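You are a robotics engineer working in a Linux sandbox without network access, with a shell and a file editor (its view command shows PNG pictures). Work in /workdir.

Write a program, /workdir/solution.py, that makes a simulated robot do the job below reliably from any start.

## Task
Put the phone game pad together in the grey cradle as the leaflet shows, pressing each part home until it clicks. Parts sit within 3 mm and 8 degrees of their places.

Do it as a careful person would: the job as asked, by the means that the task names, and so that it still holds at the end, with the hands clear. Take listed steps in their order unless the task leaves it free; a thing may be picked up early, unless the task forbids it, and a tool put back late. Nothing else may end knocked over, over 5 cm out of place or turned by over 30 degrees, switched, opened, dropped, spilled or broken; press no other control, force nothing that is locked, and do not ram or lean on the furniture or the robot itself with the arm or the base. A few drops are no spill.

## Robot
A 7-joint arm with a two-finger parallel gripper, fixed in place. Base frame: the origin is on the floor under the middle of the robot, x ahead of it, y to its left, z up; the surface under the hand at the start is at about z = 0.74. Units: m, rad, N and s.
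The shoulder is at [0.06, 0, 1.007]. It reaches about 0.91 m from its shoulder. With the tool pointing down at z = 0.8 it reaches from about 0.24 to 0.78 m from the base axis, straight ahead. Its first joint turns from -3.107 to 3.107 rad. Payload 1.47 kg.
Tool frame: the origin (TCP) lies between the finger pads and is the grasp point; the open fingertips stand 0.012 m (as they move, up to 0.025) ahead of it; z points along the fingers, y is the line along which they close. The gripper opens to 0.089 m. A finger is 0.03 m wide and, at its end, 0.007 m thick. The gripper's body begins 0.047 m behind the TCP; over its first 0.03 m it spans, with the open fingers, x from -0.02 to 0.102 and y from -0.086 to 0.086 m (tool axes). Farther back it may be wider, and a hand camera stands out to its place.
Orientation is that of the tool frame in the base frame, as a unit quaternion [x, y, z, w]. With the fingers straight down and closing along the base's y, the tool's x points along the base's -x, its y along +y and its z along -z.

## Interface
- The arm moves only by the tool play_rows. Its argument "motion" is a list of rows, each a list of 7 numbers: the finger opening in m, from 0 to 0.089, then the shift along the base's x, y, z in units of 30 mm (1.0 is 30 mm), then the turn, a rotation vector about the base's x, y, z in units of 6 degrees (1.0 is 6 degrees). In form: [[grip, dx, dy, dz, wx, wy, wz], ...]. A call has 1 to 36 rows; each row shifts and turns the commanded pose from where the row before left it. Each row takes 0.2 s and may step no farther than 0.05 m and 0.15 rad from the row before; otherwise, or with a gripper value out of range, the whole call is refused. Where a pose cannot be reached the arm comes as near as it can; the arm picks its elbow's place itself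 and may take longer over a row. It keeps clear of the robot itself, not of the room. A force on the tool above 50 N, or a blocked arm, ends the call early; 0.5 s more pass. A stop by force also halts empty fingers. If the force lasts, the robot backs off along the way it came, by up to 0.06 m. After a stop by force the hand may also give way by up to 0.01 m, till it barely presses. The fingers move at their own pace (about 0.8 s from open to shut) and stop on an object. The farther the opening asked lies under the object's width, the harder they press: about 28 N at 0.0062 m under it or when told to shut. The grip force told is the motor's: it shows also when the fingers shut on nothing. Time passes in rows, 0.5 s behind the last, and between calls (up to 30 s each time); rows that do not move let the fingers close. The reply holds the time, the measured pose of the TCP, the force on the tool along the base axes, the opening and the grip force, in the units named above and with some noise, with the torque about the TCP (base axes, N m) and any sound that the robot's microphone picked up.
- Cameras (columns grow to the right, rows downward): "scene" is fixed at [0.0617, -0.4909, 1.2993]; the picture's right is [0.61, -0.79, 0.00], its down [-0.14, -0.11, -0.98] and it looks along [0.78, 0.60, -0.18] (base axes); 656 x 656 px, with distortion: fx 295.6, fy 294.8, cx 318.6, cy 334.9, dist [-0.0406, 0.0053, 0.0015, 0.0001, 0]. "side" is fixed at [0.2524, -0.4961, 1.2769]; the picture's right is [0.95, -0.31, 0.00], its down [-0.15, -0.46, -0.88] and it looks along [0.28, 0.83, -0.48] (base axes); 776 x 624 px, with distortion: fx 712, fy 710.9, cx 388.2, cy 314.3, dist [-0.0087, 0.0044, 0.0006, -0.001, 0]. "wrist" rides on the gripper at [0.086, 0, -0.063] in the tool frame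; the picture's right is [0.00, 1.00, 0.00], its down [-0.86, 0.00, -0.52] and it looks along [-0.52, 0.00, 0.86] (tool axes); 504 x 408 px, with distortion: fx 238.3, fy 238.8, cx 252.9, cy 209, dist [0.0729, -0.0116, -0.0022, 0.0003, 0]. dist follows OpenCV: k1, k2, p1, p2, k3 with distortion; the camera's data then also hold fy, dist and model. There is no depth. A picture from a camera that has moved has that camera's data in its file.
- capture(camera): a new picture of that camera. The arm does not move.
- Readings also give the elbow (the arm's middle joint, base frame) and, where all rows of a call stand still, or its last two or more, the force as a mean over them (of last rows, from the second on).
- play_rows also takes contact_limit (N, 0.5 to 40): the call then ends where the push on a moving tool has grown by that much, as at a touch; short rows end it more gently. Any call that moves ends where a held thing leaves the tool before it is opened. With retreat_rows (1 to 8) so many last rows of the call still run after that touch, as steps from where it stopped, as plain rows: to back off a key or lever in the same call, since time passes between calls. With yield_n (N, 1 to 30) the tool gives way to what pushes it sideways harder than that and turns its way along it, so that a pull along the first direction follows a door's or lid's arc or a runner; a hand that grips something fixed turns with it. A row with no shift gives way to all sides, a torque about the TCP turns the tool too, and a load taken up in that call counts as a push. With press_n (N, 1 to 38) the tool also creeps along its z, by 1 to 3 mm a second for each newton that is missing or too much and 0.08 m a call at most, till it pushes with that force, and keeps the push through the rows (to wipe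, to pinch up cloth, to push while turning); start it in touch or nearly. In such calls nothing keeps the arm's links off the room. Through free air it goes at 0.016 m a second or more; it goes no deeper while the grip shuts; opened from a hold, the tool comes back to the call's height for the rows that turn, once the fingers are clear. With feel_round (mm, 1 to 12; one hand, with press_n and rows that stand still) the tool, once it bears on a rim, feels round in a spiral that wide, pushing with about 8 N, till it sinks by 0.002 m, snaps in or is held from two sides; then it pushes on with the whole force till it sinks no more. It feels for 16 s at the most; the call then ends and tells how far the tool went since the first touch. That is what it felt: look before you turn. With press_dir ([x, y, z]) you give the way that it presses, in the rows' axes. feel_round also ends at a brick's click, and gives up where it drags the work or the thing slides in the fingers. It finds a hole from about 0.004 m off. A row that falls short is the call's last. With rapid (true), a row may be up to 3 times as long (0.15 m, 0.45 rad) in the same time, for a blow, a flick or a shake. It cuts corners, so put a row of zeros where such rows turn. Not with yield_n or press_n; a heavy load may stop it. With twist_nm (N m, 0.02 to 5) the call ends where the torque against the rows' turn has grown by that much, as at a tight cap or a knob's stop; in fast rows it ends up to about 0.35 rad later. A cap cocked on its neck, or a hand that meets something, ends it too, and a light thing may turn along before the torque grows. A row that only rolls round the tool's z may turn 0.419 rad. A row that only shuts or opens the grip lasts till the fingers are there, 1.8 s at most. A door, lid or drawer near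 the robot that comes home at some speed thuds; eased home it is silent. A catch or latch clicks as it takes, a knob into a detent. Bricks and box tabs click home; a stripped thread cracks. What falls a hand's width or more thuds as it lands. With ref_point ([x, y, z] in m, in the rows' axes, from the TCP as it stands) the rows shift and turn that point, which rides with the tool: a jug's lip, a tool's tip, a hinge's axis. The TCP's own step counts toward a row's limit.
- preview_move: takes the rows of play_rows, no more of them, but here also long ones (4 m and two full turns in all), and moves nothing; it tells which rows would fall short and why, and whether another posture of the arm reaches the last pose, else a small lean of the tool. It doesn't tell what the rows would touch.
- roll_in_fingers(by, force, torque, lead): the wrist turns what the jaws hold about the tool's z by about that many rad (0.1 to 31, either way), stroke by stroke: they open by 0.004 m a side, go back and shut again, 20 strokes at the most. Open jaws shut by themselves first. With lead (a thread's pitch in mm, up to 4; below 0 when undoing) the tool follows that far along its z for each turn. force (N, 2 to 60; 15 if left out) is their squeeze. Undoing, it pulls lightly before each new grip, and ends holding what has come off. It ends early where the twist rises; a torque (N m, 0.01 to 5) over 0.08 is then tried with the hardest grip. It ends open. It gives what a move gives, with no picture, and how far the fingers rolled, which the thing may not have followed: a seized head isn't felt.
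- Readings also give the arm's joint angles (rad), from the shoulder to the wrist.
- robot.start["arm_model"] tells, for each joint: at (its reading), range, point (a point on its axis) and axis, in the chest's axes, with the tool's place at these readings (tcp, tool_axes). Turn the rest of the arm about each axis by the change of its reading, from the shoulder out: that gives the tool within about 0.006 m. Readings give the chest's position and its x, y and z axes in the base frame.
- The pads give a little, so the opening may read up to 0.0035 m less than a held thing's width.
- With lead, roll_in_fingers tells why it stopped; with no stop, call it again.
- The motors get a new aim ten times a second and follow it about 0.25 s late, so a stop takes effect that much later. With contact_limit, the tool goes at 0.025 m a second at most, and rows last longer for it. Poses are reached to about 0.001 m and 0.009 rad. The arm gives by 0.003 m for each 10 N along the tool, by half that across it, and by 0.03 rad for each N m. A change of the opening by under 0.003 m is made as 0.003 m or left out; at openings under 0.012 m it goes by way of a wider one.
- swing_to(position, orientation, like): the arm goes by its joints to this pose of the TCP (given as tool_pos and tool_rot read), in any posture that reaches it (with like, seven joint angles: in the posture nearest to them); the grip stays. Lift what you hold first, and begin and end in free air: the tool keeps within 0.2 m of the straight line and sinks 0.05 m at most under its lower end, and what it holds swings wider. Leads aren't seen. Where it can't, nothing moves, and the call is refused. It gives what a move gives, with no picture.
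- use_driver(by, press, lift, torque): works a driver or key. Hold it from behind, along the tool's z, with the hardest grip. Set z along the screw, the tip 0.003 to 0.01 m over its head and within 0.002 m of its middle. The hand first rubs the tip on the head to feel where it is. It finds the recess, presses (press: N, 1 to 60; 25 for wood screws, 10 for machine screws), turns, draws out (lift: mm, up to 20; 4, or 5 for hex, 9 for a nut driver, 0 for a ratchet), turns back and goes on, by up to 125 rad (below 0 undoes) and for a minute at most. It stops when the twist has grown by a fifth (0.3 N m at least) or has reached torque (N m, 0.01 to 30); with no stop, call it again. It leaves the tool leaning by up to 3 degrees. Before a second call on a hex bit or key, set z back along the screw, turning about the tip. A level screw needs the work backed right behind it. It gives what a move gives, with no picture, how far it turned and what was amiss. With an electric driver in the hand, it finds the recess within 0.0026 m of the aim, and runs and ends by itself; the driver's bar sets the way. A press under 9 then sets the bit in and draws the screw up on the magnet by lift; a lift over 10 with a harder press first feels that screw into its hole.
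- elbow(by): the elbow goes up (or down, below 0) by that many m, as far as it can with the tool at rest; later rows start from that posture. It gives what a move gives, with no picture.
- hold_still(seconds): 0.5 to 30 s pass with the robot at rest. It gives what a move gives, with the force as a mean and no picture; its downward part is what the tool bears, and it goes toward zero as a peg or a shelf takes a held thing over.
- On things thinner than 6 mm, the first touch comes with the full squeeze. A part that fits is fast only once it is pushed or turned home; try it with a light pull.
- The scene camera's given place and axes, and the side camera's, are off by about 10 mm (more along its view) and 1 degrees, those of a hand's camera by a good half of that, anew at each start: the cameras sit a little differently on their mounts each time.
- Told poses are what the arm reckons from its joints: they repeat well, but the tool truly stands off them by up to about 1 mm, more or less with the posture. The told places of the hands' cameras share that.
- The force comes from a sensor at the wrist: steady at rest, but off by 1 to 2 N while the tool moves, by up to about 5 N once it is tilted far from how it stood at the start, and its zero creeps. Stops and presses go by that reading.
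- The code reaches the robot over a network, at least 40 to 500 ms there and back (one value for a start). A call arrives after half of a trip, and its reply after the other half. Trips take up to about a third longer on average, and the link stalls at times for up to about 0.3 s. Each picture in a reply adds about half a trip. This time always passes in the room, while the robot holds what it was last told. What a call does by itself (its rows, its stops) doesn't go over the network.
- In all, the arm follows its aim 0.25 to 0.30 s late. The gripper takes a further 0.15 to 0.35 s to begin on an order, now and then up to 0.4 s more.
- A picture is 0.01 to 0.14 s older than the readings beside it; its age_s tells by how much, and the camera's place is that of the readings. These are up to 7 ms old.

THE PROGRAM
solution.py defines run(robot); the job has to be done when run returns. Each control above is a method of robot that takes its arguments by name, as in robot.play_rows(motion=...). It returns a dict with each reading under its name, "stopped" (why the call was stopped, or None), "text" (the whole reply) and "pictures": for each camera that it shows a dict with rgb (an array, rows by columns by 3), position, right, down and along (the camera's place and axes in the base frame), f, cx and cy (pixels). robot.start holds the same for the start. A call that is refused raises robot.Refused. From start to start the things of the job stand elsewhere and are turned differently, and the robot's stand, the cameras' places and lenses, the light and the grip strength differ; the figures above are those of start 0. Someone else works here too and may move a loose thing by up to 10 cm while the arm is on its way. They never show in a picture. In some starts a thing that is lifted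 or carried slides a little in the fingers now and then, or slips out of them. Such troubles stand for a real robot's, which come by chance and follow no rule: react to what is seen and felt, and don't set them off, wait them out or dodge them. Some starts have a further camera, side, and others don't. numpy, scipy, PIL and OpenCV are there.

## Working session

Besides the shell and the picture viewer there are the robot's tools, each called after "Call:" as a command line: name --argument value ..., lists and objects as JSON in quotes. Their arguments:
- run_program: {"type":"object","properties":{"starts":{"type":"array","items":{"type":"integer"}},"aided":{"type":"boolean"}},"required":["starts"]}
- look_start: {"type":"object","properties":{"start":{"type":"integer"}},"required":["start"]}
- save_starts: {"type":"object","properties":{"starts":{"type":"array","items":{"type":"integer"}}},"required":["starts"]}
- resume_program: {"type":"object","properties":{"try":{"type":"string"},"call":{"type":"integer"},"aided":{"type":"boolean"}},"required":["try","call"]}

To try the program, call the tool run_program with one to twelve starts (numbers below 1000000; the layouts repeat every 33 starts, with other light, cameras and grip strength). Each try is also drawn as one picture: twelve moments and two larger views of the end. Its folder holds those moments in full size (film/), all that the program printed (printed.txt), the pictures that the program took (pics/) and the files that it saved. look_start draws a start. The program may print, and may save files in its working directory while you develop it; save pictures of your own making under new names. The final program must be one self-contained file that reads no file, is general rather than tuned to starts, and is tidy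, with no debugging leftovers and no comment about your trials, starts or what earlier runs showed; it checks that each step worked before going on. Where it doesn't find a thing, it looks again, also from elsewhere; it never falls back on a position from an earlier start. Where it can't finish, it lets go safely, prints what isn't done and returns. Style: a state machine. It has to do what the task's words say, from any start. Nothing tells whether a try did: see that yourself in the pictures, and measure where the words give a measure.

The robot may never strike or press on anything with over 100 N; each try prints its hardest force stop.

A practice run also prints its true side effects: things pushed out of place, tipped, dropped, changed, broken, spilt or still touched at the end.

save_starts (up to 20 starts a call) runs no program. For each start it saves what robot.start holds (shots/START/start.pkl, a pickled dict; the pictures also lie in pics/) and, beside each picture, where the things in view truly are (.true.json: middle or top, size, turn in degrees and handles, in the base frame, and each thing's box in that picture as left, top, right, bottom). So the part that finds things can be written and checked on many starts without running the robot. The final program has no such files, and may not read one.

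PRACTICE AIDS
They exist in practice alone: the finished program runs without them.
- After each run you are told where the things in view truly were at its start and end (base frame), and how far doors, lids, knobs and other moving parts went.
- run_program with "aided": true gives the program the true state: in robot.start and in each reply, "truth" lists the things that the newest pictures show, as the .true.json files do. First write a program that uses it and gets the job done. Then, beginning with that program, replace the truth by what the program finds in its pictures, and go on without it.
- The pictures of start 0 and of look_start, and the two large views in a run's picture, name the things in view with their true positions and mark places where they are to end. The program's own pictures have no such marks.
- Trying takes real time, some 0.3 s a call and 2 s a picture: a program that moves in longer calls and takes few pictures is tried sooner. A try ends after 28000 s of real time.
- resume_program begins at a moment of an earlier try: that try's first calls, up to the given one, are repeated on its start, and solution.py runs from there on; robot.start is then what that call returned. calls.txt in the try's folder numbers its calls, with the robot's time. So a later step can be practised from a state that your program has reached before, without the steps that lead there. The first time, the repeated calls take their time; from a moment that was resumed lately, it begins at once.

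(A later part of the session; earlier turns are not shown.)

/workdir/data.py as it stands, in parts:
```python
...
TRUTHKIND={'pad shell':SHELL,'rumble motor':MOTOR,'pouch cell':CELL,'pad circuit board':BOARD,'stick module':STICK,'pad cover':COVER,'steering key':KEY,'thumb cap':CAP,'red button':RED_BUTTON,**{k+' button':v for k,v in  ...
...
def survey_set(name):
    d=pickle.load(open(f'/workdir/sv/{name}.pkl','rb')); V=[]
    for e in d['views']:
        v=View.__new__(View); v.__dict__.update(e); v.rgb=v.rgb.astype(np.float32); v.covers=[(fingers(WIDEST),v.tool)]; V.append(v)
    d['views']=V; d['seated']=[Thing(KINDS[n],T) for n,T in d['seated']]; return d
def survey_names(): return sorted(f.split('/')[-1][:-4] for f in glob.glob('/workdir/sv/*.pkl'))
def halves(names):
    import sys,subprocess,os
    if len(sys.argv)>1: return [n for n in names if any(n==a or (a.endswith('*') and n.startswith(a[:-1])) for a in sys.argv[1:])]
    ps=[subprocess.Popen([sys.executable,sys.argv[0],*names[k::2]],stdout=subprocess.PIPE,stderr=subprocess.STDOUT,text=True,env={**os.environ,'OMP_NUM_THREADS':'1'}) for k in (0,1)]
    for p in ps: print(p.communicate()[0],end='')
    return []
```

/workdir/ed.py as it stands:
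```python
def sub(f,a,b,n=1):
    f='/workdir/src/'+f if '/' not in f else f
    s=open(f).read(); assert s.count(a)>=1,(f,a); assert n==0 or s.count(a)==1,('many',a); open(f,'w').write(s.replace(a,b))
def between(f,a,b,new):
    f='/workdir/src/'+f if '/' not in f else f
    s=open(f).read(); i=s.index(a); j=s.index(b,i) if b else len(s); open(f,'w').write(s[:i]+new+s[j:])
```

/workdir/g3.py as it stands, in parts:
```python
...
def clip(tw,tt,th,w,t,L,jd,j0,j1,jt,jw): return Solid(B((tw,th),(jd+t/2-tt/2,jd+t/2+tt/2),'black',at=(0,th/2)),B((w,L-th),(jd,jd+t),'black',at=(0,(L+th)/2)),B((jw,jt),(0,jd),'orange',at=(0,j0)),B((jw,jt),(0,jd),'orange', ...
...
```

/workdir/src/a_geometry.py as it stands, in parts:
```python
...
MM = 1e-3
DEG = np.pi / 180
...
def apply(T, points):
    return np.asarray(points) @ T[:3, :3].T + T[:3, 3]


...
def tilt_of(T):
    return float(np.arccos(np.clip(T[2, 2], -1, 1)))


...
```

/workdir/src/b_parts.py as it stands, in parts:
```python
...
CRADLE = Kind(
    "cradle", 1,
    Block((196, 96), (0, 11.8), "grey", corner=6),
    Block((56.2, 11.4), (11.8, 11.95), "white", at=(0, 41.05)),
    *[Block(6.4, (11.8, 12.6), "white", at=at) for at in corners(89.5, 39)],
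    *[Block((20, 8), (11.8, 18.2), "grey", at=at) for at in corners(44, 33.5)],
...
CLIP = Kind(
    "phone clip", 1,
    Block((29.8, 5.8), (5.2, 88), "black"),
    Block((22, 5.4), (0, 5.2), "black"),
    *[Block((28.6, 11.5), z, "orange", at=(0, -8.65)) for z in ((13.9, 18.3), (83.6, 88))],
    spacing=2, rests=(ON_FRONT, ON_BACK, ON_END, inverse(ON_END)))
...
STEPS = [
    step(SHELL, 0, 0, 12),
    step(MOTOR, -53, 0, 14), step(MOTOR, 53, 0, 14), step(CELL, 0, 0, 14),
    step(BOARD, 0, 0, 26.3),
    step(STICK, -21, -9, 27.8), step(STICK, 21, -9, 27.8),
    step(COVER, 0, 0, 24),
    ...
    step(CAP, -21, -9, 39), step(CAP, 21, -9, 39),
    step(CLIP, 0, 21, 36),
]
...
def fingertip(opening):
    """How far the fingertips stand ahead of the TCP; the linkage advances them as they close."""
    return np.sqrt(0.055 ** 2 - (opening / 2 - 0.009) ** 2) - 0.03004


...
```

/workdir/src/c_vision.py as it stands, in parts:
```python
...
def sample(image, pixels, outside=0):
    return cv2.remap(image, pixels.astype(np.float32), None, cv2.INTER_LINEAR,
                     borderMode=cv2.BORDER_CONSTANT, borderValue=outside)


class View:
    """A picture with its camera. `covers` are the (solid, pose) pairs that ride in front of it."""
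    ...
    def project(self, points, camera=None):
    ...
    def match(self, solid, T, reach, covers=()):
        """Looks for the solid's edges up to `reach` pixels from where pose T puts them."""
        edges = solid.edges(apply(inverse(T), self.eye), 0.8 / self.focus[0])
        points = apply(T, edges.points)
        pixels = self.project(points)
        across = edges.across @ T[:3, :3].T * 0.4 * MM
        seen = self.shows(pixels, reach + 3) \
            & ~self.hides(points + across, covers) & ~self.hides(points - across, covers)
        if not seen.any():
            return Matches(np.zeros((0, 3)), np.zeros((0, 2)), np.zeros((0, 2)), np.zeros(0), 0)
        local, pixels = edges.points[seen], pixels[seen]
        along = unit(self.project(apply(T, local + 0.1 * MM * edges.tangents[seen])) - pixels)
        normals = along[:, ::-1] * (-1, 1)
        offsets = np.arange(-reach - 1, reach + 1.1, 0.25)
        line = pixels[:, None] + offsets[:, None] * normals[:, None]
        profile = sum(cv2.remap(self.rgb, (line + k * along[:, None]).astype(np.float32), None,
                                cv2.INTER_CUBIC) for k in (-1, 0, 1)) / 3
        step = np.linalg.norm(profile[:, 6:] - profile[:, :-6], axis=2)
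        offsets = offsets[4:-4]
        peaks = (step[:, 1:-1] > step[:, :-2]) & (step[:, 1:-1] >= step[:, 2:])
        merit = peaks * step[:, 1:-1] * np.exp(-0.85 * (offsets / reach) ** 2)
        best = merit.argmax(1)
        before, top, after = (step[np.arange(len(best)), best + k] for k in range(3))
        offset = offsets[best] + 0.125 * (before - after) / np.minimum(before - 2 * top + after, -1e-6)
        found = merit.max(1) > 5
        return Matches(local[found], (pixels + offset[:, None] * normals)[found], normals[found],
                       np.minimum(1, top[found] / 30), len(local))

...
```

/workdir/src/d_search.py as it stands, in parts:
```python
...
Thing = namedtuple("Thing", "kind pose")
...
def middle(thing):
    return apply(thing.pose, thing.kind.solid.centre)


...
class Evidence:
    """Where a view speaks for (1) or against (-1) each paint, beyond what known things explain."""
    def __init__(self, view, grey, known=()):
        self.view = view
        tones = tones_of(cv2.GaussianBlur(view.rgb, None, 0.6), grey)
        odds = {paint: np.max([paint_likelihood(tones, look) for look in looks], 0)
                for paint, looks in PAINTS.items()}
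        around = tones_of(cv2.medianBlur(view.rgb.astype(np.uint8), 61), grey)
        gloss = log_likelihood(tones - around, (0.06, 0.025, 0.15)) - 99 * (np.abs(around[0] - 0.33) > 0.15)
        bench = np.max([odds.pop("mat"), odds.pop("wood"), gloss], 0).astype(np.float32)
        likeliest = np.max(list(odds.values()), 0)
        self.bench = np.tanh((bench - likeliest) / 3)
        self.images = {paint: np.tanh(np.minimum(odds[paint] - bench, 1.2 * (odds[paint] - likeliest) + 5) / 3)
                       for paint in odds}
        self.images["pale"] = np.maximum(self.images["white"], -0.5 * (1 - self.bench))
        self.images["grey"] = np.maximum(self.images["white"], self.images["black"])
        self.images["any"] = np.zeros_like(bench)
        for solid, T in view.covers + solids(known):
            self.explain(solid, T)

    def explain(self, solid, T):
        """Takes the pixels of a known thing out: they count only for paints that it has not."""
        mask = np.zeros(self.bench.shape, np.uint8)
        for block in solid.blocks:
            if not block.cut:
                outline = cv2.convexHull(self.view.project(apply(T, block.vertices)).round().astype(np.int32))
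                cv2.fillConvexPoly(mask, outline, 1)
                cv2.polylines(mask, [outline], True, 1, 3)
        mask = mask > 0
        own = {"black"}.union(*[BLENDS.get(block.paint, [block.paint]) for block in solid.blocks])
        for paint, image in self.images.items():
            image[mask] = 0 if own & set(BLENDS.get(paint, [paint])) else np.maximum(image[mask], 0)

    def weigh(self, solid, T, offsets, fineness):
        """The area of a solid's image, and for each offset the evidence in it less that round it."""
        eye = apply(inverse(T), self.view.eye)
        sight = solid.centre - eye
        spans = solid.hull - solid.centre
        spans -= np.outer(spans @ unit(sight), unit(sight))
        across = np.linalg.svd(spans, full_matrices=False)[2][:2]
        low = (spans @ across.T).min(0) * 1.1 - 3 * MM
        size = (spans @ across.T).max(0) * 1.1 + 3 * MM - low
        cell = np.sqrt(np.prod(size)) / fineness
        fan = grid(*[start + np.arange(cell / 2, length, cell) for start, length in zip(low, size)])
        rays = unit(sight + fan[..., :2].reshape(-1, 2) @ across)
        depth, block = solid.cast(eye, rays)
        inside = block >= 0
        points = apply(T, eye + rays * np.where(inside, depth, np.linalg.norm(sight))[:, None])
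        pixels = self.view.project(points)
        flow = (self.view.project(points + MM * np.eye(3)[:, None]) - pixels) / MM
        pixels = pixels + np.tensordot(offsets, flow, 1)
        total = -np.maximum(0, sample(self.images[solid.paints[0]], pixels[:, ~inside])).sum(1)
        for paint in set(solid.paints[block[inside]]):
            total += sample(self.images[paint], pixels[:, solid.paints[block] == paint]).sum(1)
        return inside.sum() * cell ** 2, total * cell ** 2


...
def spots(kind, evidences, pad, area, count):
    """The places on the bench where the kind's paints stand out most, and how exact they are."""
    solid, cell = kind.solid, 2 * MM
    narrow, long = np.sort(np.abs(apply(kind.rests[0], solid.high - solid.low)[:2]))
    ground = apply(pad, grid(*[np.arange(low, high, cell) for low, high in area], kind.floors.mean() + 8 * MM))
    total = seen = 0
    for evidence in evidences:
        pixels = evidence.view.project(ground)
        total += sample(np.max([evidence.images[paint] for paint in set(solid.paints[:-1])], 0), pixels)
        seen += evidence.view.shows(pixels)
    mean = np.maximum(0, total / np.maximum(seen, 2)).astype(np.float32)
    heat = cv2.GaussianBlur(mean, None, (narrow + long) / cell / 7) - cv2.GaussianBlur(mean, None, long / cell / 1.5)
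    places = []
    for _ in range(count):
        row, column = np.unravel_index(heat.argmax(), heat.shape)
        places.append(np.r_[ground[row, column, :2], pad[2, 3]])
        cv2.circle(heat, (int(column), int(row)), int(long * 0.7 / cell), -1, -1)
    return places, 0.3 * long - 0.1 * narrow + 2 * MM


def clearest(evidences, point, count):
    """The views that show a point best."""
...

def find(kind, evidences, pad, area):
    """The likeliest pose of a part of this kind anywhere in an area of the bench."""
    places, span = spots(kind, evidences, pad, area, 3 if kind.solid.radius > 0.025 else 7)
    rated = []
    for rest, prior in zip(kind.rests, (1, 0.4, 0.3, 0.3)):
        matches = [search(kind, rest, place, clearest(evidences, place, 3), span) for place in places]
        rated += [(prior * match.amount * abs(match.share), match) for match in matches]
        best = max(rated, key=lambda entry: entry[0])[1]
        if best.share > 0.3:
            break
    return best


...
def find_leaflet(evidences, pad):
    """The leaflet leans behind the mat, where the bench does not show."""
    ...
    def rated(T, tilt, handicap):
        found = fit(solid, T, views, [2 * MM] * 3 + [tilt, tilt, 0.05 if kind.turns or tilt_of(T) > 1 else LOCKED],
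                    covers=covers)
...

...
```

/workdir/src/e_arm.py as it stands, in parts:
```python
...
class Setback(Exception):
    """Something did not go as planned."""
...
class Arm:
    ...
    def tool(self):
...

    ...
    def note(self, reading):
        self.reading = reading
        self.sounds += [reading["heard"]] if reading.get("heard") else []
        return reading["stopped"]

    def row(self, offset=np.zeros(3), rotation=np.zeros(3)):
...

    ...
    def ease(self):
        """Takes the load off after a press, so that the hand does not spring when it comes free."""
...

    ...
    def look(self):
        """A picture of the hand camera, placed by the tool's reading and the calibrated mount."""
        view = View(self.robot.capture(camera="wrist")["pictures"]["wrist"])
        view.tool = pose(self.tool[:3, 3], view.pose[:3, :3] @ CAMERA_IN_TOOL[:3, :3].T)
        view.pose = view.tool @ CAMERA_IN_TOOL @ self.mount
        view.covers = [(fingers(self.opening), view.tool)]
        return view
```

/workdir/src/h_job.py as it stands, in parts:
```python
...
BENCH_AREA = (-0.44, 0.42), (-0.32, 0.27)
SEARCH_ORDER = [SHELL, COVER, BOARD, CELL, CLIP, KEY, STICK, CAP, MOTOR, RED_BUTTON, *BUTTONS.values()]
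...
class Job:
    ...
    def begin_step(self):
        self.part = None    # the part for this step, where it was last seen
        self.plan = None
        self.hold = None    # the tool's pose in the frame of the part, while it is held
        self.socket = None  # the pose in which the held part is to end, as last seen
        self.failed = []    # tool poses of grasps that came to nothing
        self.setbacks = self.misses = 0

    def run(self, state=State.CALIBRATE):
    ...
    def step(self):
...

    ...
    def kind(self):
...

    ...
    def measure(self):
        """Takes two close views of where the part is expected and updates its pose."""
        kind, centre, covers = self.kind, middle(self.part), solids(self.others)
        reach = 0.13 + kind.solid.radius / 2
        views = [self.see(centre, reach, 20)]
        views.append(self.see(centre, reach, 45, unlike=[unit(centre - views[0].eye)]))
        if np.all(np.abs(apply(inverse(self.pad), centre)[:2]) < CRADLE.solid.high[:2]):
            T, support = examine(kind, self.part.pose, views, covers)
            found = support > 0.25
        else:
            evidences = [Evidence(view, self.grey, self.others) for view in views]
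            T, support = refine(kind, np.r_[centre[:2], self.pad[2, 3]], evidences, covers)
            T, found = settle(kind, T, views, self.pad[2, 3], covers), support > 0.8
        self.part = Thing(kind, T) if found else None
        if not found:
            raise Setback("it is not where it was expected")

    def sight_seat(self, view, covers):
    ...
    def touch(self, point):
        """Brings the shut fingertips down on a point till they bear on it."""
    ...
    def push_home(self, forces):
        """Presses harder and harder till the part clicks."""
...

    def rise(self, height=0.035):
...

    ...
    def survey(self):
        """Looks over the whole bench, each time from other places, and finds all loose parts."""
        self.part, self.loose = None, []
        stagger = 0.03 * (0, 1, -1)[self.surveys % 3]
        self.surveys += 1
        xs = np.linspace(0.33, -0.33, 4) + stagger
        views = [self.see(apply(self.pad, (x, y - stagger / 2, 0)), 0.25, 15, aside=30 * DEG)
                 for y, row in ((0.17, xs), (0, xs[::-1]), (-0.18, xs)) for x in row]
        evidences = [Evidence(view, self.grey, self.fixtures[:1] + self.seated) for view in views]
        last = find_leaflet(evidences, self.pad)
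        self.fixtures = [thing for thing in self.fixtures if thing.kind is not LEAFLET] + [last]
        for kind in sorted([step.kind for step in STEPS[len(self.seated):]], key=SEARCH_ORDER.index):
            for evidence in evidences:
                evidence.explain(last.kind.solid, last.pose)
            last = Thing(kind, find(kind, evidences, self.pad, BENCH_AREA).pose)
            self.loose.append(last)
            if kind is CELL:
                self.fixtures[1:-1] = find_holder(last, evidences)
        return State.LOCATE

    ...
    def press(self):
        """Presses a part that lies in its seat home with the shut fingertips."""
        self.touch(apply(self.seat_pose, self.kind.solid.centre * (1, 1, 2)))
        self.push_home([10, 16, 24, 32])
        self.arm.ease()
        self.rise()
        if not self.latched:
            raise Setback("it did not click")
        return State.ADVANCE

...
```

View /workdir/v/a.png

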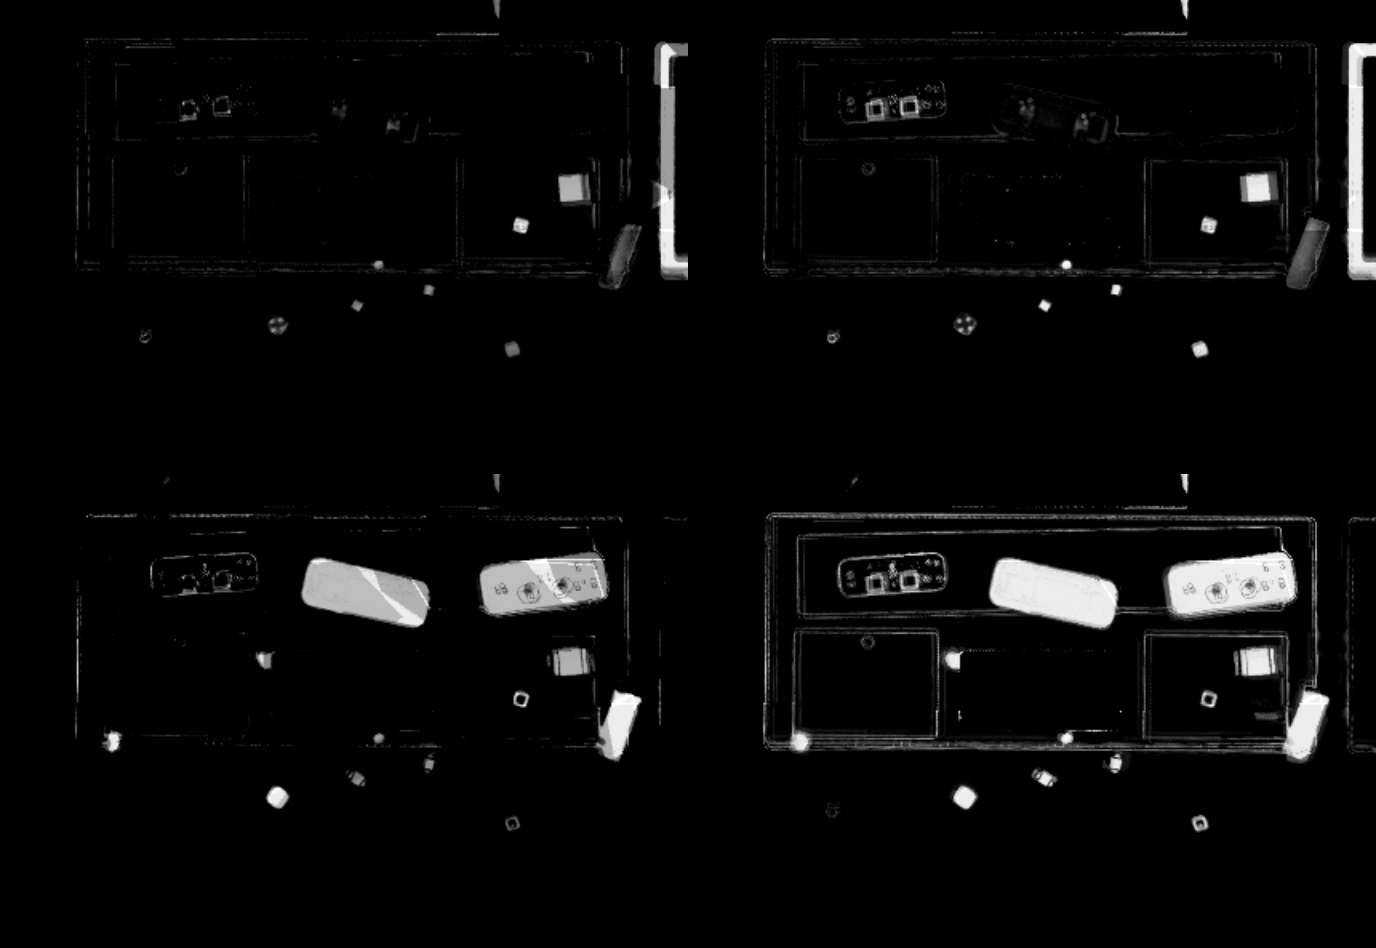

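```bash
cd /workdir && rm sv/014_start3_{104,136,167,197,229,260,290,322,353,74}.pkl sv/015_start3_26.pkl && python - <<'E'
from ed import *
f='d_search.py'
sub(f,'''        self.images["any"] = np.zeros_like(bench)
''','''        self.images["any"] = np.zeros_like(bench)
        self.widened = {paint: (image + cv2.dilate(image, np.ones((3, 3), np.uint8))) / 2
                        for paint, image in self.images.items()}
        self.open = np.ones_like(bench)
''')
sub(f,'''        for paint, image in self.images.items():
            image[mask] = 0 if''','''        self.open[mask] = 0
        for paint, image in [*self.images.items(), *self.widened.items()]:
            image[mask] = 0 if''')
sub(f,'''        for paint in set(solid.paints[block[inside]]):
            total += sample(self.images[paint], pixels''','''        images = self.widened if len(set(solid.paints[:-1])) > 1 else self.images
        for paint in set(solid.paints[block[inside]]):
            total += sample(images[paint], pixels''')
between(f,'    total = seen = 0\n    for evidence in evidences:\n        pixels = evidence.view.project(ground)','    places = []','''    total = seen = 0
    for evidence in evidences:
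        pixels = evidence.view.project(ground)
        weight = (0.25 / np.linalg.norm(ground - evidence.view.eye, axis=2)) ** 4
        paints = np.max([evidence.images[paint] for paint in set(solid.paints[:-1])], 0)
        total += weight * sample(np.maximum(paints, 0), pixels)
        seen += weight * sample(evidence.open, pixels)
    level = cv2.GaussianBlur(total / np.maximum(seen, 0.7), None, (narrow + long) / cell / 7)
    flanks = [np.round(long / cell * np.array([np.cos(a), np.sin(a)])).astype(int) for a in np.arange(12) * 15 * DEG]
    heat = level - np.max([np.minimum(np.roll(level, way, (0, 1)), np.roll(level, -way, (0, 1))) for way in flanks], 0)
''')
E
cat > t14.py <<'E'
exec(open('data.py').read())
import time
_spots=spots; _search=search
def spots(*a,**k):
    global PL; r=_spots(*a,**k); PL=r[0]; return r
def search(*a,**k):
    m=_search(*a,**k); MS.append(m); return m
for name in halves(survey_names()):
    d=survey_set(name); pad=d['pad']; t0=time.time()
    E=[Evidence(v,d['grey'],[Thing(CRADLE,pad)]+d['seated']) for v in d['views']]
    last=find_leaflet(E,pad); row=[]; things=[last]
    for k in sorted([s.kind for s in STEPS[len(d['seated']):]],key=SEARCH_ORDER.index):
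        for e in E: e.explain(last.kind.solid,last.pose)
        MS=[]; m=find(k,E,pad,BENCH_AREA); last=Thing(k,m.pose); things.append(last)
        c=[t for t in d['truth'] if TRUTHKIND.get(t['name']) is k]; x=''
        if c:
            off=lambda p:min(np.linalg.norm(p[:2]-t['centre'][:2]) for t in c)
            t=min(c,key=lambda t:np.linalg.norm(middle(last)-t['centre'])); D=off(middle(last))*1000
            rank=min([i for i,p in enumerate(PL) if np.linalg.norm(p[:2]-t['centre'][:2])<k.solid.radius]+[99])
            false=max([q.share for q in MS if off(apply(q.pose,k.solid.centre))>k.solid.radius]+[-1])
            x=(f'/{false:.2f}' if false>m.share-0.25 else '')+(f' r{rank}' if rank>1 else '')+('' if D<4 else f' D{D:.0f}')+('' if abs(tilt_of(m.pose)/DEG-t['tilt'])<25 else f" T{tilt_of(m.pose)/DEG:.0f}/{t['tilt']:.0f}")
        if x or m.share<0.35: row.append(f'{k.name.split()[-1][:4] if "butt" not in k.name else k.name[:3]} {m.share:.2f}{x}')
    print(name,round(time.time()-t0),'|'.join(row),flush=True)
E
time python t14.py
```

```text
014_start3_26 62 key 0.79/0.56|modu 0.61 r2|modu 0.60 r3|moto 0.36/0.18
017_start29_29 42 modu 0.57 r6|modu 0.44 r4
017_start3_28 49 modu 0.57 r2|modu 0.54 r5|moto 0.42 r2|moto 0.25/0.14 r2|tea 0.34/0.13
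e12 38 modu 0.60 r3|modu 0.58 r2|moto 0.30/0.08|red 0.59/0.40
e2 39 modu 0.59 r2|modu 0.46 r4|red 0.48 T0/90|whi 0.50 r2
e22 36 modu 0.54 r4|modu 0.57 r6|moto 0.53 r2|red 0.80 r2|whi 0.41 r3
e26 54 modu 0.56 r3|red 0.62 r2|tea 0.49 T0/90
e31 48 modu 0.57 r5|modu 0.51 r4|moto 0.41 r2|moto 0.32/0.08|tea 0.43 T0/90|whi 0.47 D5
e9 62 key 0.68/0.52|modu 0.51 r3|modu 0.50 r6|moto 0.50 r2|moto 0.40 r2|red 0.68/0.44 r4|whi 0.45 r3 T0/90
015_start29_24 71 key 0.83/0.59|modu 0.52 r4|modu 0.51 r2|whi 0.34
017_start3_103 37 key 0.68/0.52|modu 0.55 r5|modu 0.54 r4|moto 0.25/0.16 r3|red 0.64 r2|ora 0.57 r2|tea 0.32/0.09|whi 0.55 r3
e1 41 modu 0.58 r3|modu 0.59 r2
e16 36 modu 0.60 r4|modu 0.42 r3|red 0.69 r2|tea 0.48 T0/90
e21 39 modu 0.56 r3|modu 0.55 r2|red 0.60/0.44 r2|pur 0.37/0.14 T0/90
e24 38 modu 0.60 r2|modu 0.53 r2|red 0.75 r4|ora 0.41/0.26 r2 T0/90
e3 57 modu 0.65 r2|modu 0.59 r2|moto 0.38/0.23|moto 0.38/0.23|red 0.68/0.44 r4
e7 59 modu 0.64 r2|modu 0.35 r2|cap 0.55/0.47|cap 0.53/0.47|moto 0.33|tea 0.33/0.10
real	7m16.868s
user	11m30.853s
sys	0m3.777s
```

```bash
cd /workdir && python - <<'E'
from ed import *
f='d_search.py'
between(f,'    total = seen = 0\n    for evidence in evidences:\n        pixels = evidence.view.project(ground)','    places = []','''    pixels = [evidence.view.project(ground) for evidence in evidences]
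    weights = [(0.25 / np.linalg.norm(ground - evidence.view.eye, axis=2)) ** 4 for evidence in evidences]
    seen = np.maximum(0.7, sum(w * sample(e.open, p) for e, p, w in zip(evidences, pixels, weights)))
    flanks = [np.round(long / cell * np.array([np.cos(a), np.sin(a)])).astype(int) for a in np.arange(12) * 15 * DEG]
    heat = 0
    for paint in set(solid.paints[:-1]):
        total = sum(w * sample(e.images[paint].clip(0), p) for e, p, w in zip(evidences, pixels, weights))
        level = cv2.GaussianBlur(total / seen, None, (narrow + long) / cell / 7)
        line = np.max([np.minimum(np.roll(level, way, (0, 1)), np.roll(level, -way, (0, 1))) for way in flanks], 0)
        heat += np.maximum(0, level - line) ** 0.7
''')
sub(f,'''def find(kind, evidences, pad, area):
    """The likeliest pose of a part of this kind anywhere in an area of the bench."""
''','''def find(kind, evidences, pad, area, doubts=()):
    """The likeliest pose of a part in an area of the bench; at `doubts` it was sought in vain."""
''')
sub(f,'''        matches = [search(kind, rest, place, clearest(evidences, place, 3), span) for place in places]
        rated += [(prior * match.amount * abs(match.share), match) for match in matches]
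        best = max(rated, key=lambda entry: entry[0])[1]
        if best.share > 0.3:
            break
''','''        for place in places:
            match = search(kind, rest, place, clearest(evidences, place, 3), span)
            trust = 0.4 ** sum(np.linalg.norm((place - doubt)[:2]) < kind.solid.radius + 5 * MM for doubt in doubts)
            rated.append((prior * trust * match.amount * abs(match.share), trust, match))
        _, trust, best = max(rated, key=lambda entry: entry[0])
        if trust * best.share > 0.3:
            break
''')
sub(f,'3 if kind.solid.radius > 0.025 else 7)','(3 if kind.solid.radius > 0.025 else 6) + len(doubts))')
sub('c_vision.py','''np.minimum(1, top[found] / 30), len(local))''','''np.minimum(1, top[found] / 30), max(len(local), 0.4 * len(seen)))''')
sub('c_vision.py','np.zeros((0, 2)), np.zeros(0), 0)','np.zeros((0, 2)), np.zeros(0), 0.4 * len(seen))')
f='e_arm.py'
sub(f,'''        self.reading = reading
        self.sounds += [reading["heard"]] if reading.get("heard") else []
        return reading["stopped"]
''','''        self.reading = self.listen(reading)
        return reading["stopped"]

    def listen(self, reply):
        self.sounds += [reply["heard"]] if reply.get("heard") else []
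        return reply
''')
sub(f,'View(self.robot.capture(camera="wrist")["pictures"]["wrist"])','View(self.listen(self.robot.capture(camera="wrist"))["pictures"]["wrist"])')
f='h_job.py'
sub(f,'''        self.setbacks = self.misses = 0
''','''        self.doubts = []    # places where the part was sought in vain
        self.setbacks = self.misses = 0
''')
sub(f,'''        if not found:
            raise Setback("it is not where''','''        if not found:
            self.doubts.append(centre)
            raise Setback("it is not where''')
sub(f,'''            last = Thing(kind, find(kind, evidences, self.pad, BENCH_AREA).pose)
''','''            doubts = self.doubts if kind is self.kind else ()
            last = Thing(kind, find(kind, evidences, self.pad, BENCH_AREA, doubts).pose)
''')
sub(f,'''        self.touch(apply(self.seat_pose, self.kind.solid.centre * (1, 1, 2)))
        self.push_home([10, 16, 24, 32])
        self.arm.ease()
        self.rise()
        if not self.latched:
''','''        top = apply(self.seat_pose, self.kind.solid.centre * (1, 1, 2))
        self.touch(top)
        self.push_home([10, 16, 24, 32])
        self.arm.ease()
        flush = self.arm.tool[2, 3] - fingertip(0) < top[2] + 0.7 * MM
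        self.rise()
        if not (self.latched or flush):
''')
sub('b_parts.py','step(CLIP, 0, 21, 36)','step(CLIP, 0, 21, 37)')
E
time python t14.py; python mk.py MOST_SETBACKS=4
```

```text
014_start3_26 59 key 0.79/0.56|moto 0.36/0.18
017_start29_29 48 modu 0.57 r2
017_start3_28 49 moto 0.25/0.14|tea 0.34/0.13
e12 41 moto 0.30/0.08|red 0.59/0.40
e2 37 modu 0.46 r2|red 0.48 T0/90|whi 0.50 r2
e22 39 modu 0.57 r4|red 0.80 r2|whi 0.41 r3
e26 34 red 0.62 r2|tea 0.49 T0/90
e31 39 moto 0.32/0.08|tea 0.43 T0/90|whi 0.47 D5
e9 41 key 0.68/0.52|modu 0.50 r3|red 0.68/0.44 r4|whi 0.45 r3 T0/90
015_start29_24 62 key 0.83/0.59|whi 0.34
017_start3_103 44 key 0.68/0.52|modu 0.55 r2|moto 0.25/0.16|red 0.62 r2|ora 0.56/0.32 r3|tea 0.32/0.09|whi 0.55 r3
e1 42 
e16 37 red 0.69 r2|tea 0.48 T0/90
e21 42 red 0.60/0.44 r2|pur 0.37/0.14 T0/90
e24 37 red 0.75 r4|ora 0.41/0.26 r2 T0/90
e3 40 moto 0.38/0.23|moto 0.38/0.23|red 0.68/0.44 r3
e7 40 cap 0.55/0.47|cap 0.53/0.47|moto 0.33|tea 0.33/0.10
real	6m31.791s
user	10m56.333s
sys	0m4.203s
```

Call:
run_program --starts '[33,34,35,40,41,43,52,56]' --aided true

```text
start 33: the program ran to its end; ended at 493 s after 197 calls; force stops 0; side effects: none; picture: runs/018_start33/film.png
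truly, at the start (base frame, m): pad shell middle [0.678, 0.286, 0.754], turned 87.0 degrees; pouch cell middle [0.59, 0.052, 0.756], turned -86.0 degrees; rumble motor middle [0.425, 0.212, 0.745], turned -9.0 degrees; rumble motor middle [0.426, 0.04, 0.745], turned -25.0 degrees; pad circuit board middle [0.711, 0.525, 0.754], turned -88.0 degrees; stick module middle [0.452, 0.361, 0.748], turned 13.0 degrees; stick module middle [0.349, 0.145, 0.748], turned -126.0 degrees; pad cover middle [0.694, 0.048, 0.753], turned -113.0 degrees; steering key middle [0.447, 0.599, 0.746], turned 159.0 degrees; red button middle [0.473, -0.02, 0.745], turned 127.0 degrees; orange button middle [0.561, 0.689, 0.746], turned 7.0 degrees; teal button middle [0.611, 0.402, 0.746], turned 5.0 degrees; purple button middle [0.408, 0.587, 0.746], turned 55.0 degrees; white button middle [0.39, 0.259, 0.746], turned -93.0 degrees; thumb cap middle [0.613, 0.642, 0.749], turned 27.0 degrees; thumb cap middle [0.405, 0.484, 0.749], turned 47.0 degrees
truly, at the end (base frame, m): pad shell middle [0.55, 0.32, 0.762], turned -90.0 degrees; pouch cell middle [0.543, 0.32, 0.76], turned 92.0 degrees; rumble motor middle [0.55, 0.373, 0.76], turned -90.0 degrees; rumble motor middle [0.55, 0.267, 0.76], turned 91.0 degrees; pad circuit board middle [0.711, 0.525, 0.754], turned -88.0 degrees; stick module middle [0.452, 0.361, 0.748], turned 13.0 degrees; stick module middle [0.349, 0.145, 0.748], turned -126.0 degrees; pad cover middle [0.694, 0.048, 0.753], turned -113.0 degrees; steering key middle [0.447, 0.599, 0.746], turned 159.0 degrees; red button middle [0.473, -0.02, 0.745], turned 127.0 degrees; orange button middle [0.561, 0.689, 0.746], turned 7.0 degrees; teal button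 middle [0.611, 0.402, 0.746], turned 5.0 degrees; purple button middle [0.408, 0.587, 0.746], turned 55.0 degrees; white button middle [0.39, 0.259, 0.746], turned -93.0 degrees; thumb cap middle [0.613, 0.642, 0.749], turned 27.0 degrees; thumb cap middle [0.405, 0.484, 0.749], turned 47.0 degrees
pick (cell): the fingers met something
pick (cell): the fingers met something
inspect (cell): it does not lie in its seat
pick (cell): the fingers did not close on it
pick (cell): the fingers did not close on it
Not done: cell, board, stick module, stick module, cover, red button, steering key, orange button, teal button, white button, purple button, thumb cap, thumb cap, phone clip
calls 197 t 493 cpu 146

start 34: the program ran to its end; ended at 1315 s after 565 calls; force stops 1, the hardest at 50 N; side effects: none; picture: runs/018_start34/film.png
truly, at the start (base frame, m): pad shell middle [0.222, -0.655, 0.754], turned 18.0 degrees; pouch cell middle [0.002, -0.54, 0.756], turned -176.0 degrees; rumble motor middle [-0.065, -0.336, 0.745], turned 18.0 degrees; rumble motor middle [0.259, -0.561, 0.745], turned 6.0 degrees; pad circuit board middle [0.455, -0.65, 0.754], turned -177.0 degrees; stick module middle [0.186, -0.561, 0.748], turned -94.0 degrees; stick module middle [0.4, -0.487, 0.751], turned 28.0 degrees; pad cover middle [0.001, -0.642, 0.753], turned -10.0 degrees; steering key middle [0.423, -0.339, 0.746], turned 52.0 degrees; red button middle [0.232, -0.375, 0.745], turned 121.0 degrees; orange button middle [0.485, -0.36, 0.746], turned -122.0 degrees; teal button middle [0.342, -0.571, 0.746], turned 29.0 degrees; purple button middle [0.351, -0.431, 0.746], turned -74.0 degrees; white button middle [0.181, -0.434, 0.746],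 turned -174.0 degrees; thumb cap middle [0.411, -0.398, 0.749], turned -10.0 degrees; thumb cap middle [0.316, -0.377, 0.749], turned -95.0 degrees
truly, at the end (base frame, m): pad shell middle [0.27, -0.5, 0.762], turned 180.0 degrees; pouch cell middle [0.27, -0.5, 0.758], turned 0.0 degrees; rumble motor middle [0.217, -0.5, 0.76], turned 180.0 degrees; rumble motor middle [0.323, -0.5, 0.76], turned -180.0 degrees; pad circuit board middle [0.27, -0.5, 0.769], turned -180.0 degrees; stick module middle [0.249, -0.491, 0.777], turned -180.0 degrees; stick module middle [0.291, -0.491, 0.777], turned 90.0 degrees; pad cover middle [0.27, -0.5, 0.773], turned -180.0 degrees; steering key middle [0.324, -0.502, 0.784], turned 0.0 degrees; red button middle [0.27, -0.507, 0.783], turned 7.0 degrees; orange button middle [0.224, -0.514, 0.783], turned -168.0 degrees; teal button middle [0.204, -0.514, 0.783], turned 65.0 degrees; purple button middle [0.208, -0.492, 0.783], turned -73.0 degrees; white button middle [0.228, -0.492, 0.783], turned -174.0 degrees; thumb cap middle [0.291, -0.491, 0.788], turned -25.0 degrees; thumb cap middle [0.249, -0.491, 0.788], turned -108.0 degrees
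inspect (stick module): it does not lie in its seat
pick (red button): it has moved
locate (red button): it is not where it was expected
carry (phone clip): the force on the tool passed its limit at 50 N (the readings are from after the stop); the commanded pose is now the measured one
carry (phone clip): it found no way there; nothing moved
inspect (phone clip): it does not lie in its seat
pick (phone clip): the fingers did not close on it
pick (phone clip): the fingers did not close on it
Not done: phone clip
calls 564 t 1315 cpu 265

start 35: the program ran to its end; ended at 461 s after 184 calls; force stops 0; side effects: none; picture: runs/018_start35/film.png
truly, at the start (base frame, m): pad shell middle [0.712, 0.123, 0.754], turned -93.0 degrees; pouch cell middle [0.59, -0.148, 0.756], turned -86.0 degrees; rumble motor middle [0.418, -0.15, 0.745], turned 34.0 degrees; rumble motor middle [0.406, 0.165, 0.745], turned 48.0 degrees; pad circuit board middle [0.714, 0.298, 0.754], turned -88.0 degrees; stick module middle [0.485, 0.039, 0.748], turned 67.0 degrees; stick module middle [0.63, 0.069, 0.748], turned -135.0 degrees; pad cover middle [0.731, -0.125, 0.753], turned 89.0 degrees; steering key middle [0.593, 0.312, 0.75], turned -61.0 degrees; red button middle [0.487, 0.208, 0.744], turned -134.0 degrees; orange button middle [0.526, 0.4, 0.75], turned -115.0 degrees; teal button middle [0.565, 0.474, 0.746], turned -7.0 degrees; purple button middle [0.46, 0.126, 0.746], turned 38.0 degrees; white button middle [0.466, 0.195, 0.746], turned -69.0 degrees; thumb cap middle [0.418, 0.26, 0.749], turned -162.0 degrees; thumb cap middle [0.409, 0.448, 0.749], turned -92.0 degrees
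truly, at the end (base frame, m): pad shell middle [0.55, 0.12, 0.762], turned -90.0 degrees; pouch cell middle [0.549, 0.12, 0.759], turned 90.0 degrees; rumble motor middle [0.55, 0.067, 0.76], turned 90.0 degrees; rumble motor middle [0.55, 0.173, 0.76], turned -90.0 degrees; pad circuit board middle [0.714, 0.298, 0.754], turned -88.0 degrees; stick module middle [0.485, 0.039, 0.748], turned 67.0 degrees; stick module middle [0.63, 0.069, 0.748], turned -135.0 degrees; pad cover middle [0.731, -0.125, 0.753], turned 89.0 degrees; steering key middle [0.593, 0.312, 0.75], turned -61.0 degrees; red button middle [0.487, 0.208, 0.744], turned -134.0 degrees; orange button middle [0.526, 0.4, 0.75], turned -115.0 degrees; teal button middle [0.565, 0.474, 0.746], turned -7.0 degrees; purple button middle [0.46, 0.126, 0.746], turned 38.0 degrees; white button middle [0.466, 0.195, 0.746], turned -69.0 degrees; thumb cap middle [0.418, 0.26, 0.749], turned -162.0 degrees; thumb cap middle [0.409, 0.448, 0.749], turned -92.0 degrees
pick (cell): the fingers met something
pick (cell): the fingers met something
inspect (cell): it does not lie in its seat
pick (cell): the fingers did not close on it
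locate (cell): there is no way to take it
Not done: cell, board, stick module, stick module, cover, red button, steering key, orange button, teal button, white button, purple button, thumb cap, thumb cap, phone clip
calls 184 t 461 cpu 147

start 40: the program ran to its end; ended at 585 s after 229 calls; force stops 0; side effects: none; picture: runs/018_start40/film.png
truly, at the start (base frame, m): pad shell middle [0.751, 0.142, 0.754], turned -91.0 degrees; pouch cell middle [0.64, -0.098, 0.756], turned -86.0 degrees; rumble motor middle [0.419, -0.081, 0.745], turned 66.0 degrees; rumble motor middle [0.682, -0.041, 0.747], turned -5.0 degrees; pad circuit board middle [0.749, 0.317, 0.754], turned -86.0 degrees; stick module middle [0.436, 0.123, 0.748], turned 48.0 degrees; stick module middle [0.511, 0.074, 0.748], turned 71.0 degrees; pad cover middle [0.753, -0.046, 0.753], turned -87.0 degrees; steering key middle [0.47, 0.474, 0.746], turned -132.0 degrees; red button middle [0.411, -0.169, 0.745], turned -145.0 degrees; orange button middle [0.429, 0.347, 0.746], turned -10.0 degrees; teal button middle [0.503, 0.139, 0.746], turned -59.0 degrees; purple button middle [0.5, 0.218, 0.746], turned -63.0 degrees; white button middle [0.639, 0.424, 0.75], turned -164.0 degrees; thumb cap middle [0.5, 0.553, 0.749], turned -160.0 degrees; thumb cap middle [0.619, 0.278, 0.749], turned 108.0 degrees
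truly, at the end (base frame, m): pad shell middle [0.6, 0.17, 0.762], turned -90.0 degrees; pouch cell middle [0.6, 0.17, 0.759], turned 90.0 degrees; rumble motor middle [0.6, 0.223, 0.76], turned -90.0 degrees; rumble motor middle [0.6, 0.117, 0.76], turned -90.0 degrees; pad circuit board middle [0.749, 0.317, 0.754], turned -86.0 degrees; stick module middle [0.436, 0.123, 0.748], turned 48.0 degrees; stick module middle [0.511, 0.074, 0.748], turned 71.0 degrees; pad cover middle [0.753, -0.046, 0.753], turned -87.0 degrees; steering key middle [0.47, 0.474, 0.746], turned -132.0 degrees; red button middle [0.411, -0.169, 0.745], turned -145.0 degrees; orange button middle [0.429, 0.347, 0.746], turned -10.0 degrees; teal button middle [0.503, 0.139, 0.746], turned -59.0 degrees; purple button middle [0.5, 0.218, 0.746], turned -63.0 degrees; white button middle [0.639, 0.424, 0.75], turned -164.0 degrees; thumb cap middle [0.5, 0.553, 0.749], turned -160.0 degrees; thumb cap middle [0.619, 0.278, 0.749], turned 108.0 degrees
carry (motor): it found no way there; nothing moved
pick (cell): the fingers met something
pick (cell): the fingers met something
inspect (cell): it does not lie in its seat
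pick (cell): the fingers did not close on it
pick (cell): the fingers did not close on it
Not done: cell, board, stick module, stick module, cover, red button, steering key, orange button, teal button, white button, purple button, thumb cap, thumb cap, phone clip
calls 228 t 585 cpu 383

start 41: the program ran to its end; ended at 1108 s after 475 calls; force stops 0; side effects: none; picture: runs/018_start41/film.png
truly, at the start (base frame, m): pad shell middle [0.387, 0.29, 0.75], turned -61.0 degrees; pouch cell middle [0.59, 0.002, 0.756], turned -86.0 degrees; rumble motor middle [0.599, 0.392, 0.747], turned 1.0 degrees; rumble motor middle [0.368, 0.167, 0.745], turned -67.0 degrees; pad circuit board middle [0.693, 0.472, 0.754], turned -86.0 degrees; stick module middle [0.486, 0.217, 0.748], turned -163.0 degrees; stick module middle [0.453, 0.117, 0.748], turned -169.0 degrees; pad cover middle [0.717, -0.002, 0.753], turned 103.0 degrees; steering key middle [0.55, 0.59, 0.748], turned -175.0 degrees; red button middle [0.418, 0.18, 0.745], turned 10.0 degrees; orange button middle [0.473, 0.294, 0.746], turned 61.0 degrees; teal button middle [0.317, 0.441, 0.746], turned 49.0 degrees; purple button middle [0.615, 0.311, 0.746], turned 74.0 degrees; white button middle [0.331, 0.576, 0.746], turned 122.0 degrees; thumb cap middle [0.38, 0.449, 0.749], turned -65.0 degrees; thumb cap middle [0.56, 0.45, 0.753], turned 39.0 degrees
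truly, at the end (base frame, m): pad shell middle [0.55, 0.27, 0.762], turned -90.0 degrees; pouch cell middle [0.55, 0.27, 0.758], turned -90.0 degrees; rumble motor middle [0.55, 0.217, 0.76], turned -90.0 degrees; rumble motor middle [0.55, 0.323, 0.76], turned 91.0 degrees; pad circuit board middle [0.55, 0.27, 0.769], turned -91.0 degrees; stick module middle [0.54, 0.249, 0.777], turned -92.0 degrees; stick module middle [0.541, 0.291, 0.777], turned 179.0 degrees; pad cover middle [0.55, 0.27, 0.773], turned -90.0 degrees; steering key middle [0.551, 0.324, 0.784], turned 90.0 degrees; red button middle [0.557, 0.27, 0.783], turned 1.0 degrees; orange button middle [0.564, 0.224, 0.783], turned -14.0 degrees; teal button middle [0.222, 0.429, 0.746], turned 48.0 degrees; purple button middle [0.615, 0.311, 0.746], turned 74.0 degrees; white button middle [0.331, 0.576, 0.746], turned 122.0 degrees; thumb cap middle [0.38, 0.449, 0.749], turned -65.0 degrees; thumb cap middle [0.56, 0.45, 0.753], turned 39.0 degrees
pick (board): the fingers did not close on it
pick (steering key): it has moved
pick (steering key): it has moved
carry (steering key): it found no way there; nothing moved
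pick (teal button): it has moved
locate (teal button): it is not where it was expected
locate (teal button): it is not where it was expected
locate (teal button): it is not where it was expected
locate (teal button): it is not where it was expected
Not done: teal button, white button, purple button, thumb cap, thumb cap, phone clip
calls 474 t 1108 cpu 263

start 43: the program ran to its end; ended at 1031 s after 471 calls; force stops 0; side effects: none; picture: runs/018_start43/film.png
truly, at the start (base frame, m): pad shell middle [0.676, 0.163, 0.754], turned 29.0 degrees; pouch cell middle [0.59, -0.148, 0.756], turned -86.0 degrees; rumble motor middle [0.362, -0.045, 0.745], turned -86.0 degrees; rumble motor middle [0.56, -0.228, 0.745], turned 112.0 degrees; pad circuit board middle [0.7, 0.305, 0.754], turned -87.0 degrees; stick module middle [0.422, -0.28, 0.748], turned 110.0 degrees; stick module middle [0.42, -0.115, 0.748], turned 21.0 degrees; pad cover middle [0.419, 0.126, 0.749], turned 87.0 degrees; steering key middle [0.483, 0.315, 0.746], turned 103.0 degrees; red button middle [0.544, -0.052, 0.749], turned -179.0 degrees; orange button middle [0.455, 0.261, 0.746], turned 165.0 degrees; teal button middle [0.489, 0.155, 0.746], turned -146.0 degrees; purple button middle [0.476, 0.216, 0.746], turned -170.0 degrees; white button middle [0.409, 0.486, 0.746], turned 112.0 degrees; thumb cap middle [0.661, 0.45, 0.749], turned -98.0 degrees; thumb cap middle [0.408, 0.421, 0.749], turned -88.0 degrees
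truly, at the end (base frame, m): pad shell middle [0.55, 0.12, 0.762], turned -90.0 degrees; pouch cell middle [0.55, 0.12, 0.758], turned -90.0 degrees; rumble motor middle [0.55, 0.173, 0.76], turned -90.0 degrees; rumble motor middle [0.55, 0.067, 0.76], turned -90.0 degrees; pad circuit board middle [0.55, 0.12, 0.769], turned -90.0 degrees; stick module middle [0.541, 0.141, 0.777], turned -90.0 degrees; stick module middle [0.541, 0.099, 0.777], turned 180.0 degrees; pad cover middle [0.55, 0.12, 0.773], turned -90.0 degrees; steering key middle [0.552, 0.175, 0.784], turned 0.0 degrees; red button middle [0.557, 0.121, 0.783], turned -103.0 degrees; orange button middle [0.565, 0.075, 0.783], turned -156.0 degrees; teal button middle [0.565, 0.055, 0.783], turned -54.0 degrees; purple button middle [0.543, 0.058, 0.783], turned 92.0 degrees; white button middle [0.542, 0.078, 0.783], turned 1.0 degrees; thumb cap middle [0.541, 0.099, 0.788], turned 141.0 degrees; thumb cap middle [0.541, 0.141, 0.788], turned 137.0 degrees
pick (cell): the fingers met something
The game pad is put together.
calls 471 t 1031 cpu 207

start 52: the program ran to its end; ended at 1218 s after 544 calls; force stops 1, the hardest at 51 N; side effects: pad clip is still touched; picture: runs/018_start52/film.png
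truly, at the start (base frame, m): pad shell middle [0.7, -0.07, 0.754], turned -92.0 degrees; pouch cell middle [0.578, -0.367, 0.756], turned -87.0 degrees; rumble motor middle [0.539, -0.249, 0.749], turned -165.0 degrees; rumble motor middle [0.588, -0.453, 0.745], turned -125.0 degrees; pad circuit board middle [0.7, 0.105, 0.754], turned -87.0 degrees; stick module middle [0.779, -0.378, 0.748], turned -45.0 degrees; stick module middle [0.39, -0.363, 0.748], turned 165.0 degrees; pad cover middle [0.7, -0.258, 0.753], turned -88.0 degrees; steering key middle [0.616, 0.155, 0.75], turned 60.0 degrees; red button middle [0.496, 0.001, 0.745], turned -169.0 degrees; orange button middle [0.408, -0.056, 0.746], turned -34.0 degrees; teal button middle [0.424, 0.144, 0.746], turned -46.0 degrees; purple button middle [0.538, -0.193, 0.746], turned -25.0 degrees; white button middle [0.488, -0.158, 0.746], turned -78.0 degrees; thumb cap middle [0.437, -0.189, 0.749], turned -27.0 degrees; thumb cap middle [0.703, 0.276, 0.749], turned 58.0 degrees
truly, at the end (base frame, m): pad shell middle [0.55, -0.08, 0.762], turned -90.0 degrees; pouch cell middle [0.55, -0.08, 0.758], turned 90.0 degrees; rumble motor middle [0.55, -0.133, 0.76], turned -89.0 degrees; rumble motor middle [0.55, -0.027, 0.76], turned -90.0 degrees; pad circuit board middle [0.55, -0.08, 0.769], turned -90.0 degrees; stick module middle [0.54, -0.059, 0.777], turned 92.0 degrees; stick module middle [0.541, -0.101, 0.777], turned -89.0 degrees; pad cover middle [0.549, -0.08, 0.773], turned -90.0 degrees; steering key middle [0.551, -0.026, 0.784], turned 180.0 degrees; red button middle [0.556, -0.08, 0.783], turned 102.0 degrees; orange button middle [0.563, -0.126, 0.783], turned 117.0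 degrees; teal button middle [0.564, -0.146, 0.783], turned -63.0 degrees; purple button middle [0.541, -0.142, 0.783], turned -16.0 degrees; white button middle [0.541, -0.122, 0.783], turned 11.0 degrees; thumb cap middle [0.54, -0.059, 0.788], turned 154.0 degrees; thumb cap middle [0.541, -0.101, 0.788], turned -32.0 degrees
locate (cover): it is not where it was expected
locate (purple button): it is not where it was expected
locate (thumb cap): stopped in row 11: the force on the tool passed its limit at 51 N (the readings are from after the stop); the commanded pose is now the measured one
carry (phone clip): it found no way there; nothing moved
retreat (phone clip): it found no way there; nothing moved
retreat (phone clip): it found no way there; nothing moved
retreat (phone clip): it found no way there; nothing moved
retreat (phone clip): it found no way there; nothing moved
retreat (phone clip): it found no way there; nothing moved
retreat (phone clip): it found no way there; nothing moved
Not done: phone clip
calls 537 t 1218 cpu 255

start 56: the program ran to its end; ended at 501 s after 202 calls; force stops 1, the hardest at 50 N; side effects: none; picture: runs/018_start56/film.png
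truly, at the start (base frame, m): pad shell middle [0.694, 0.146, 0.754], turned -92.0 degrees; pouch cell middle [0.59, -0.148, 0.756], turned -86.0 degrees; rumble motor middle [0.557, -0.031, 0.749], turned -163.0 degrees; rumble motor middle [0.452, 0.15, 0.745], turned -75.0 degrees; pad circuit board middle [0.694, 0.321, 0.754], turned -87.0 degrees; stick module middle [0.356, -0.009, 0.748], turned -28.0 degrees; stick module middle [0.589, -0.238, 0.749], turned -71.0 degrees; pad cover middle [0.709, -0.15, 0.753], turned 106.0 degrees; steering key middle [0.503, 0.24, 0.746], turned 123.0 degrees; red button middle [0.445, 0.031, 0.745], turned -45.0 degrees; orange button middle [0.44, 0.254, 0.746], turned -16.0 degrees; teal button middle [0.492, 0.354, 0.75], turned 163.0 degrees; purple button middle [0.436, 0.313, 0.746], turned -17.0 degrees; white button middle [0.387, 0.411, 0.746], turned 161.0 degrees; thumb cap middle [0.493, 0.387, 0.753], turned -90.0 degrees; thumb cap middle [0.561, 0.358, 0.753], turned -95.0 degrees
truly, at the end (base frame, m): pad shell middle [0.55, 0.12, 0.762], turned -90.0 degrees; pouch cell middle [0.544, 0.12, 0.76], turned 89.0 degrees; rumble motor middle [0.55, 0.173, 0.76], turned 90.0 degrees; rumble motor middle [0.55, 0.067, 0.76], turned -91.0 degrees; pad circuit board middle [0.694, 0.321, 0.754], turned -87.0 degrees; stick module middle [0.356, -0.009, 0.748], turned -28.0 degrees; stick module middle [0.589, -0.238, 0.749], turned -71.0 degrees; pad cover middle [0.709, -0.15, 0.753], turned 106.0 degrees; steering key middle [0.503, 0.24, 0.746], turned 123.0 degrees; red button middle [0.445, 0.031, 0.745], turned -45.0 degrees; orange button middle [0.44, 0.254, 0.746], turned -16.0 degrees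; teal button middle [0.492, 0.354, 0.75], turned 163.0 degrees; purple button middle [0.436, 0.313, 0.746], turned -17.0 degrees; white button middle [0.387, 0.411, 0.746], turned 161.0 degrees; thumb cap middle [0.493, 0.387, 0.753], turned -90.0 degrees; thumb cap middle [0.561, 0.358, 0.753], turned -95.0 degrees
pick (cell): the fingers met something
pick (cell): the fingers met something
inspect (cell): it does not lie in its seat
pick (cell): the fingers did not close on it
inspect (cell): it does not lie in its seat
Not done: cell, board, stick module, stick module, cover, red button, steering key, orange button, teal button, white button, purple button, thumb cap, thumb cap, phone clip
calls 202 t 501 cpu 146
```

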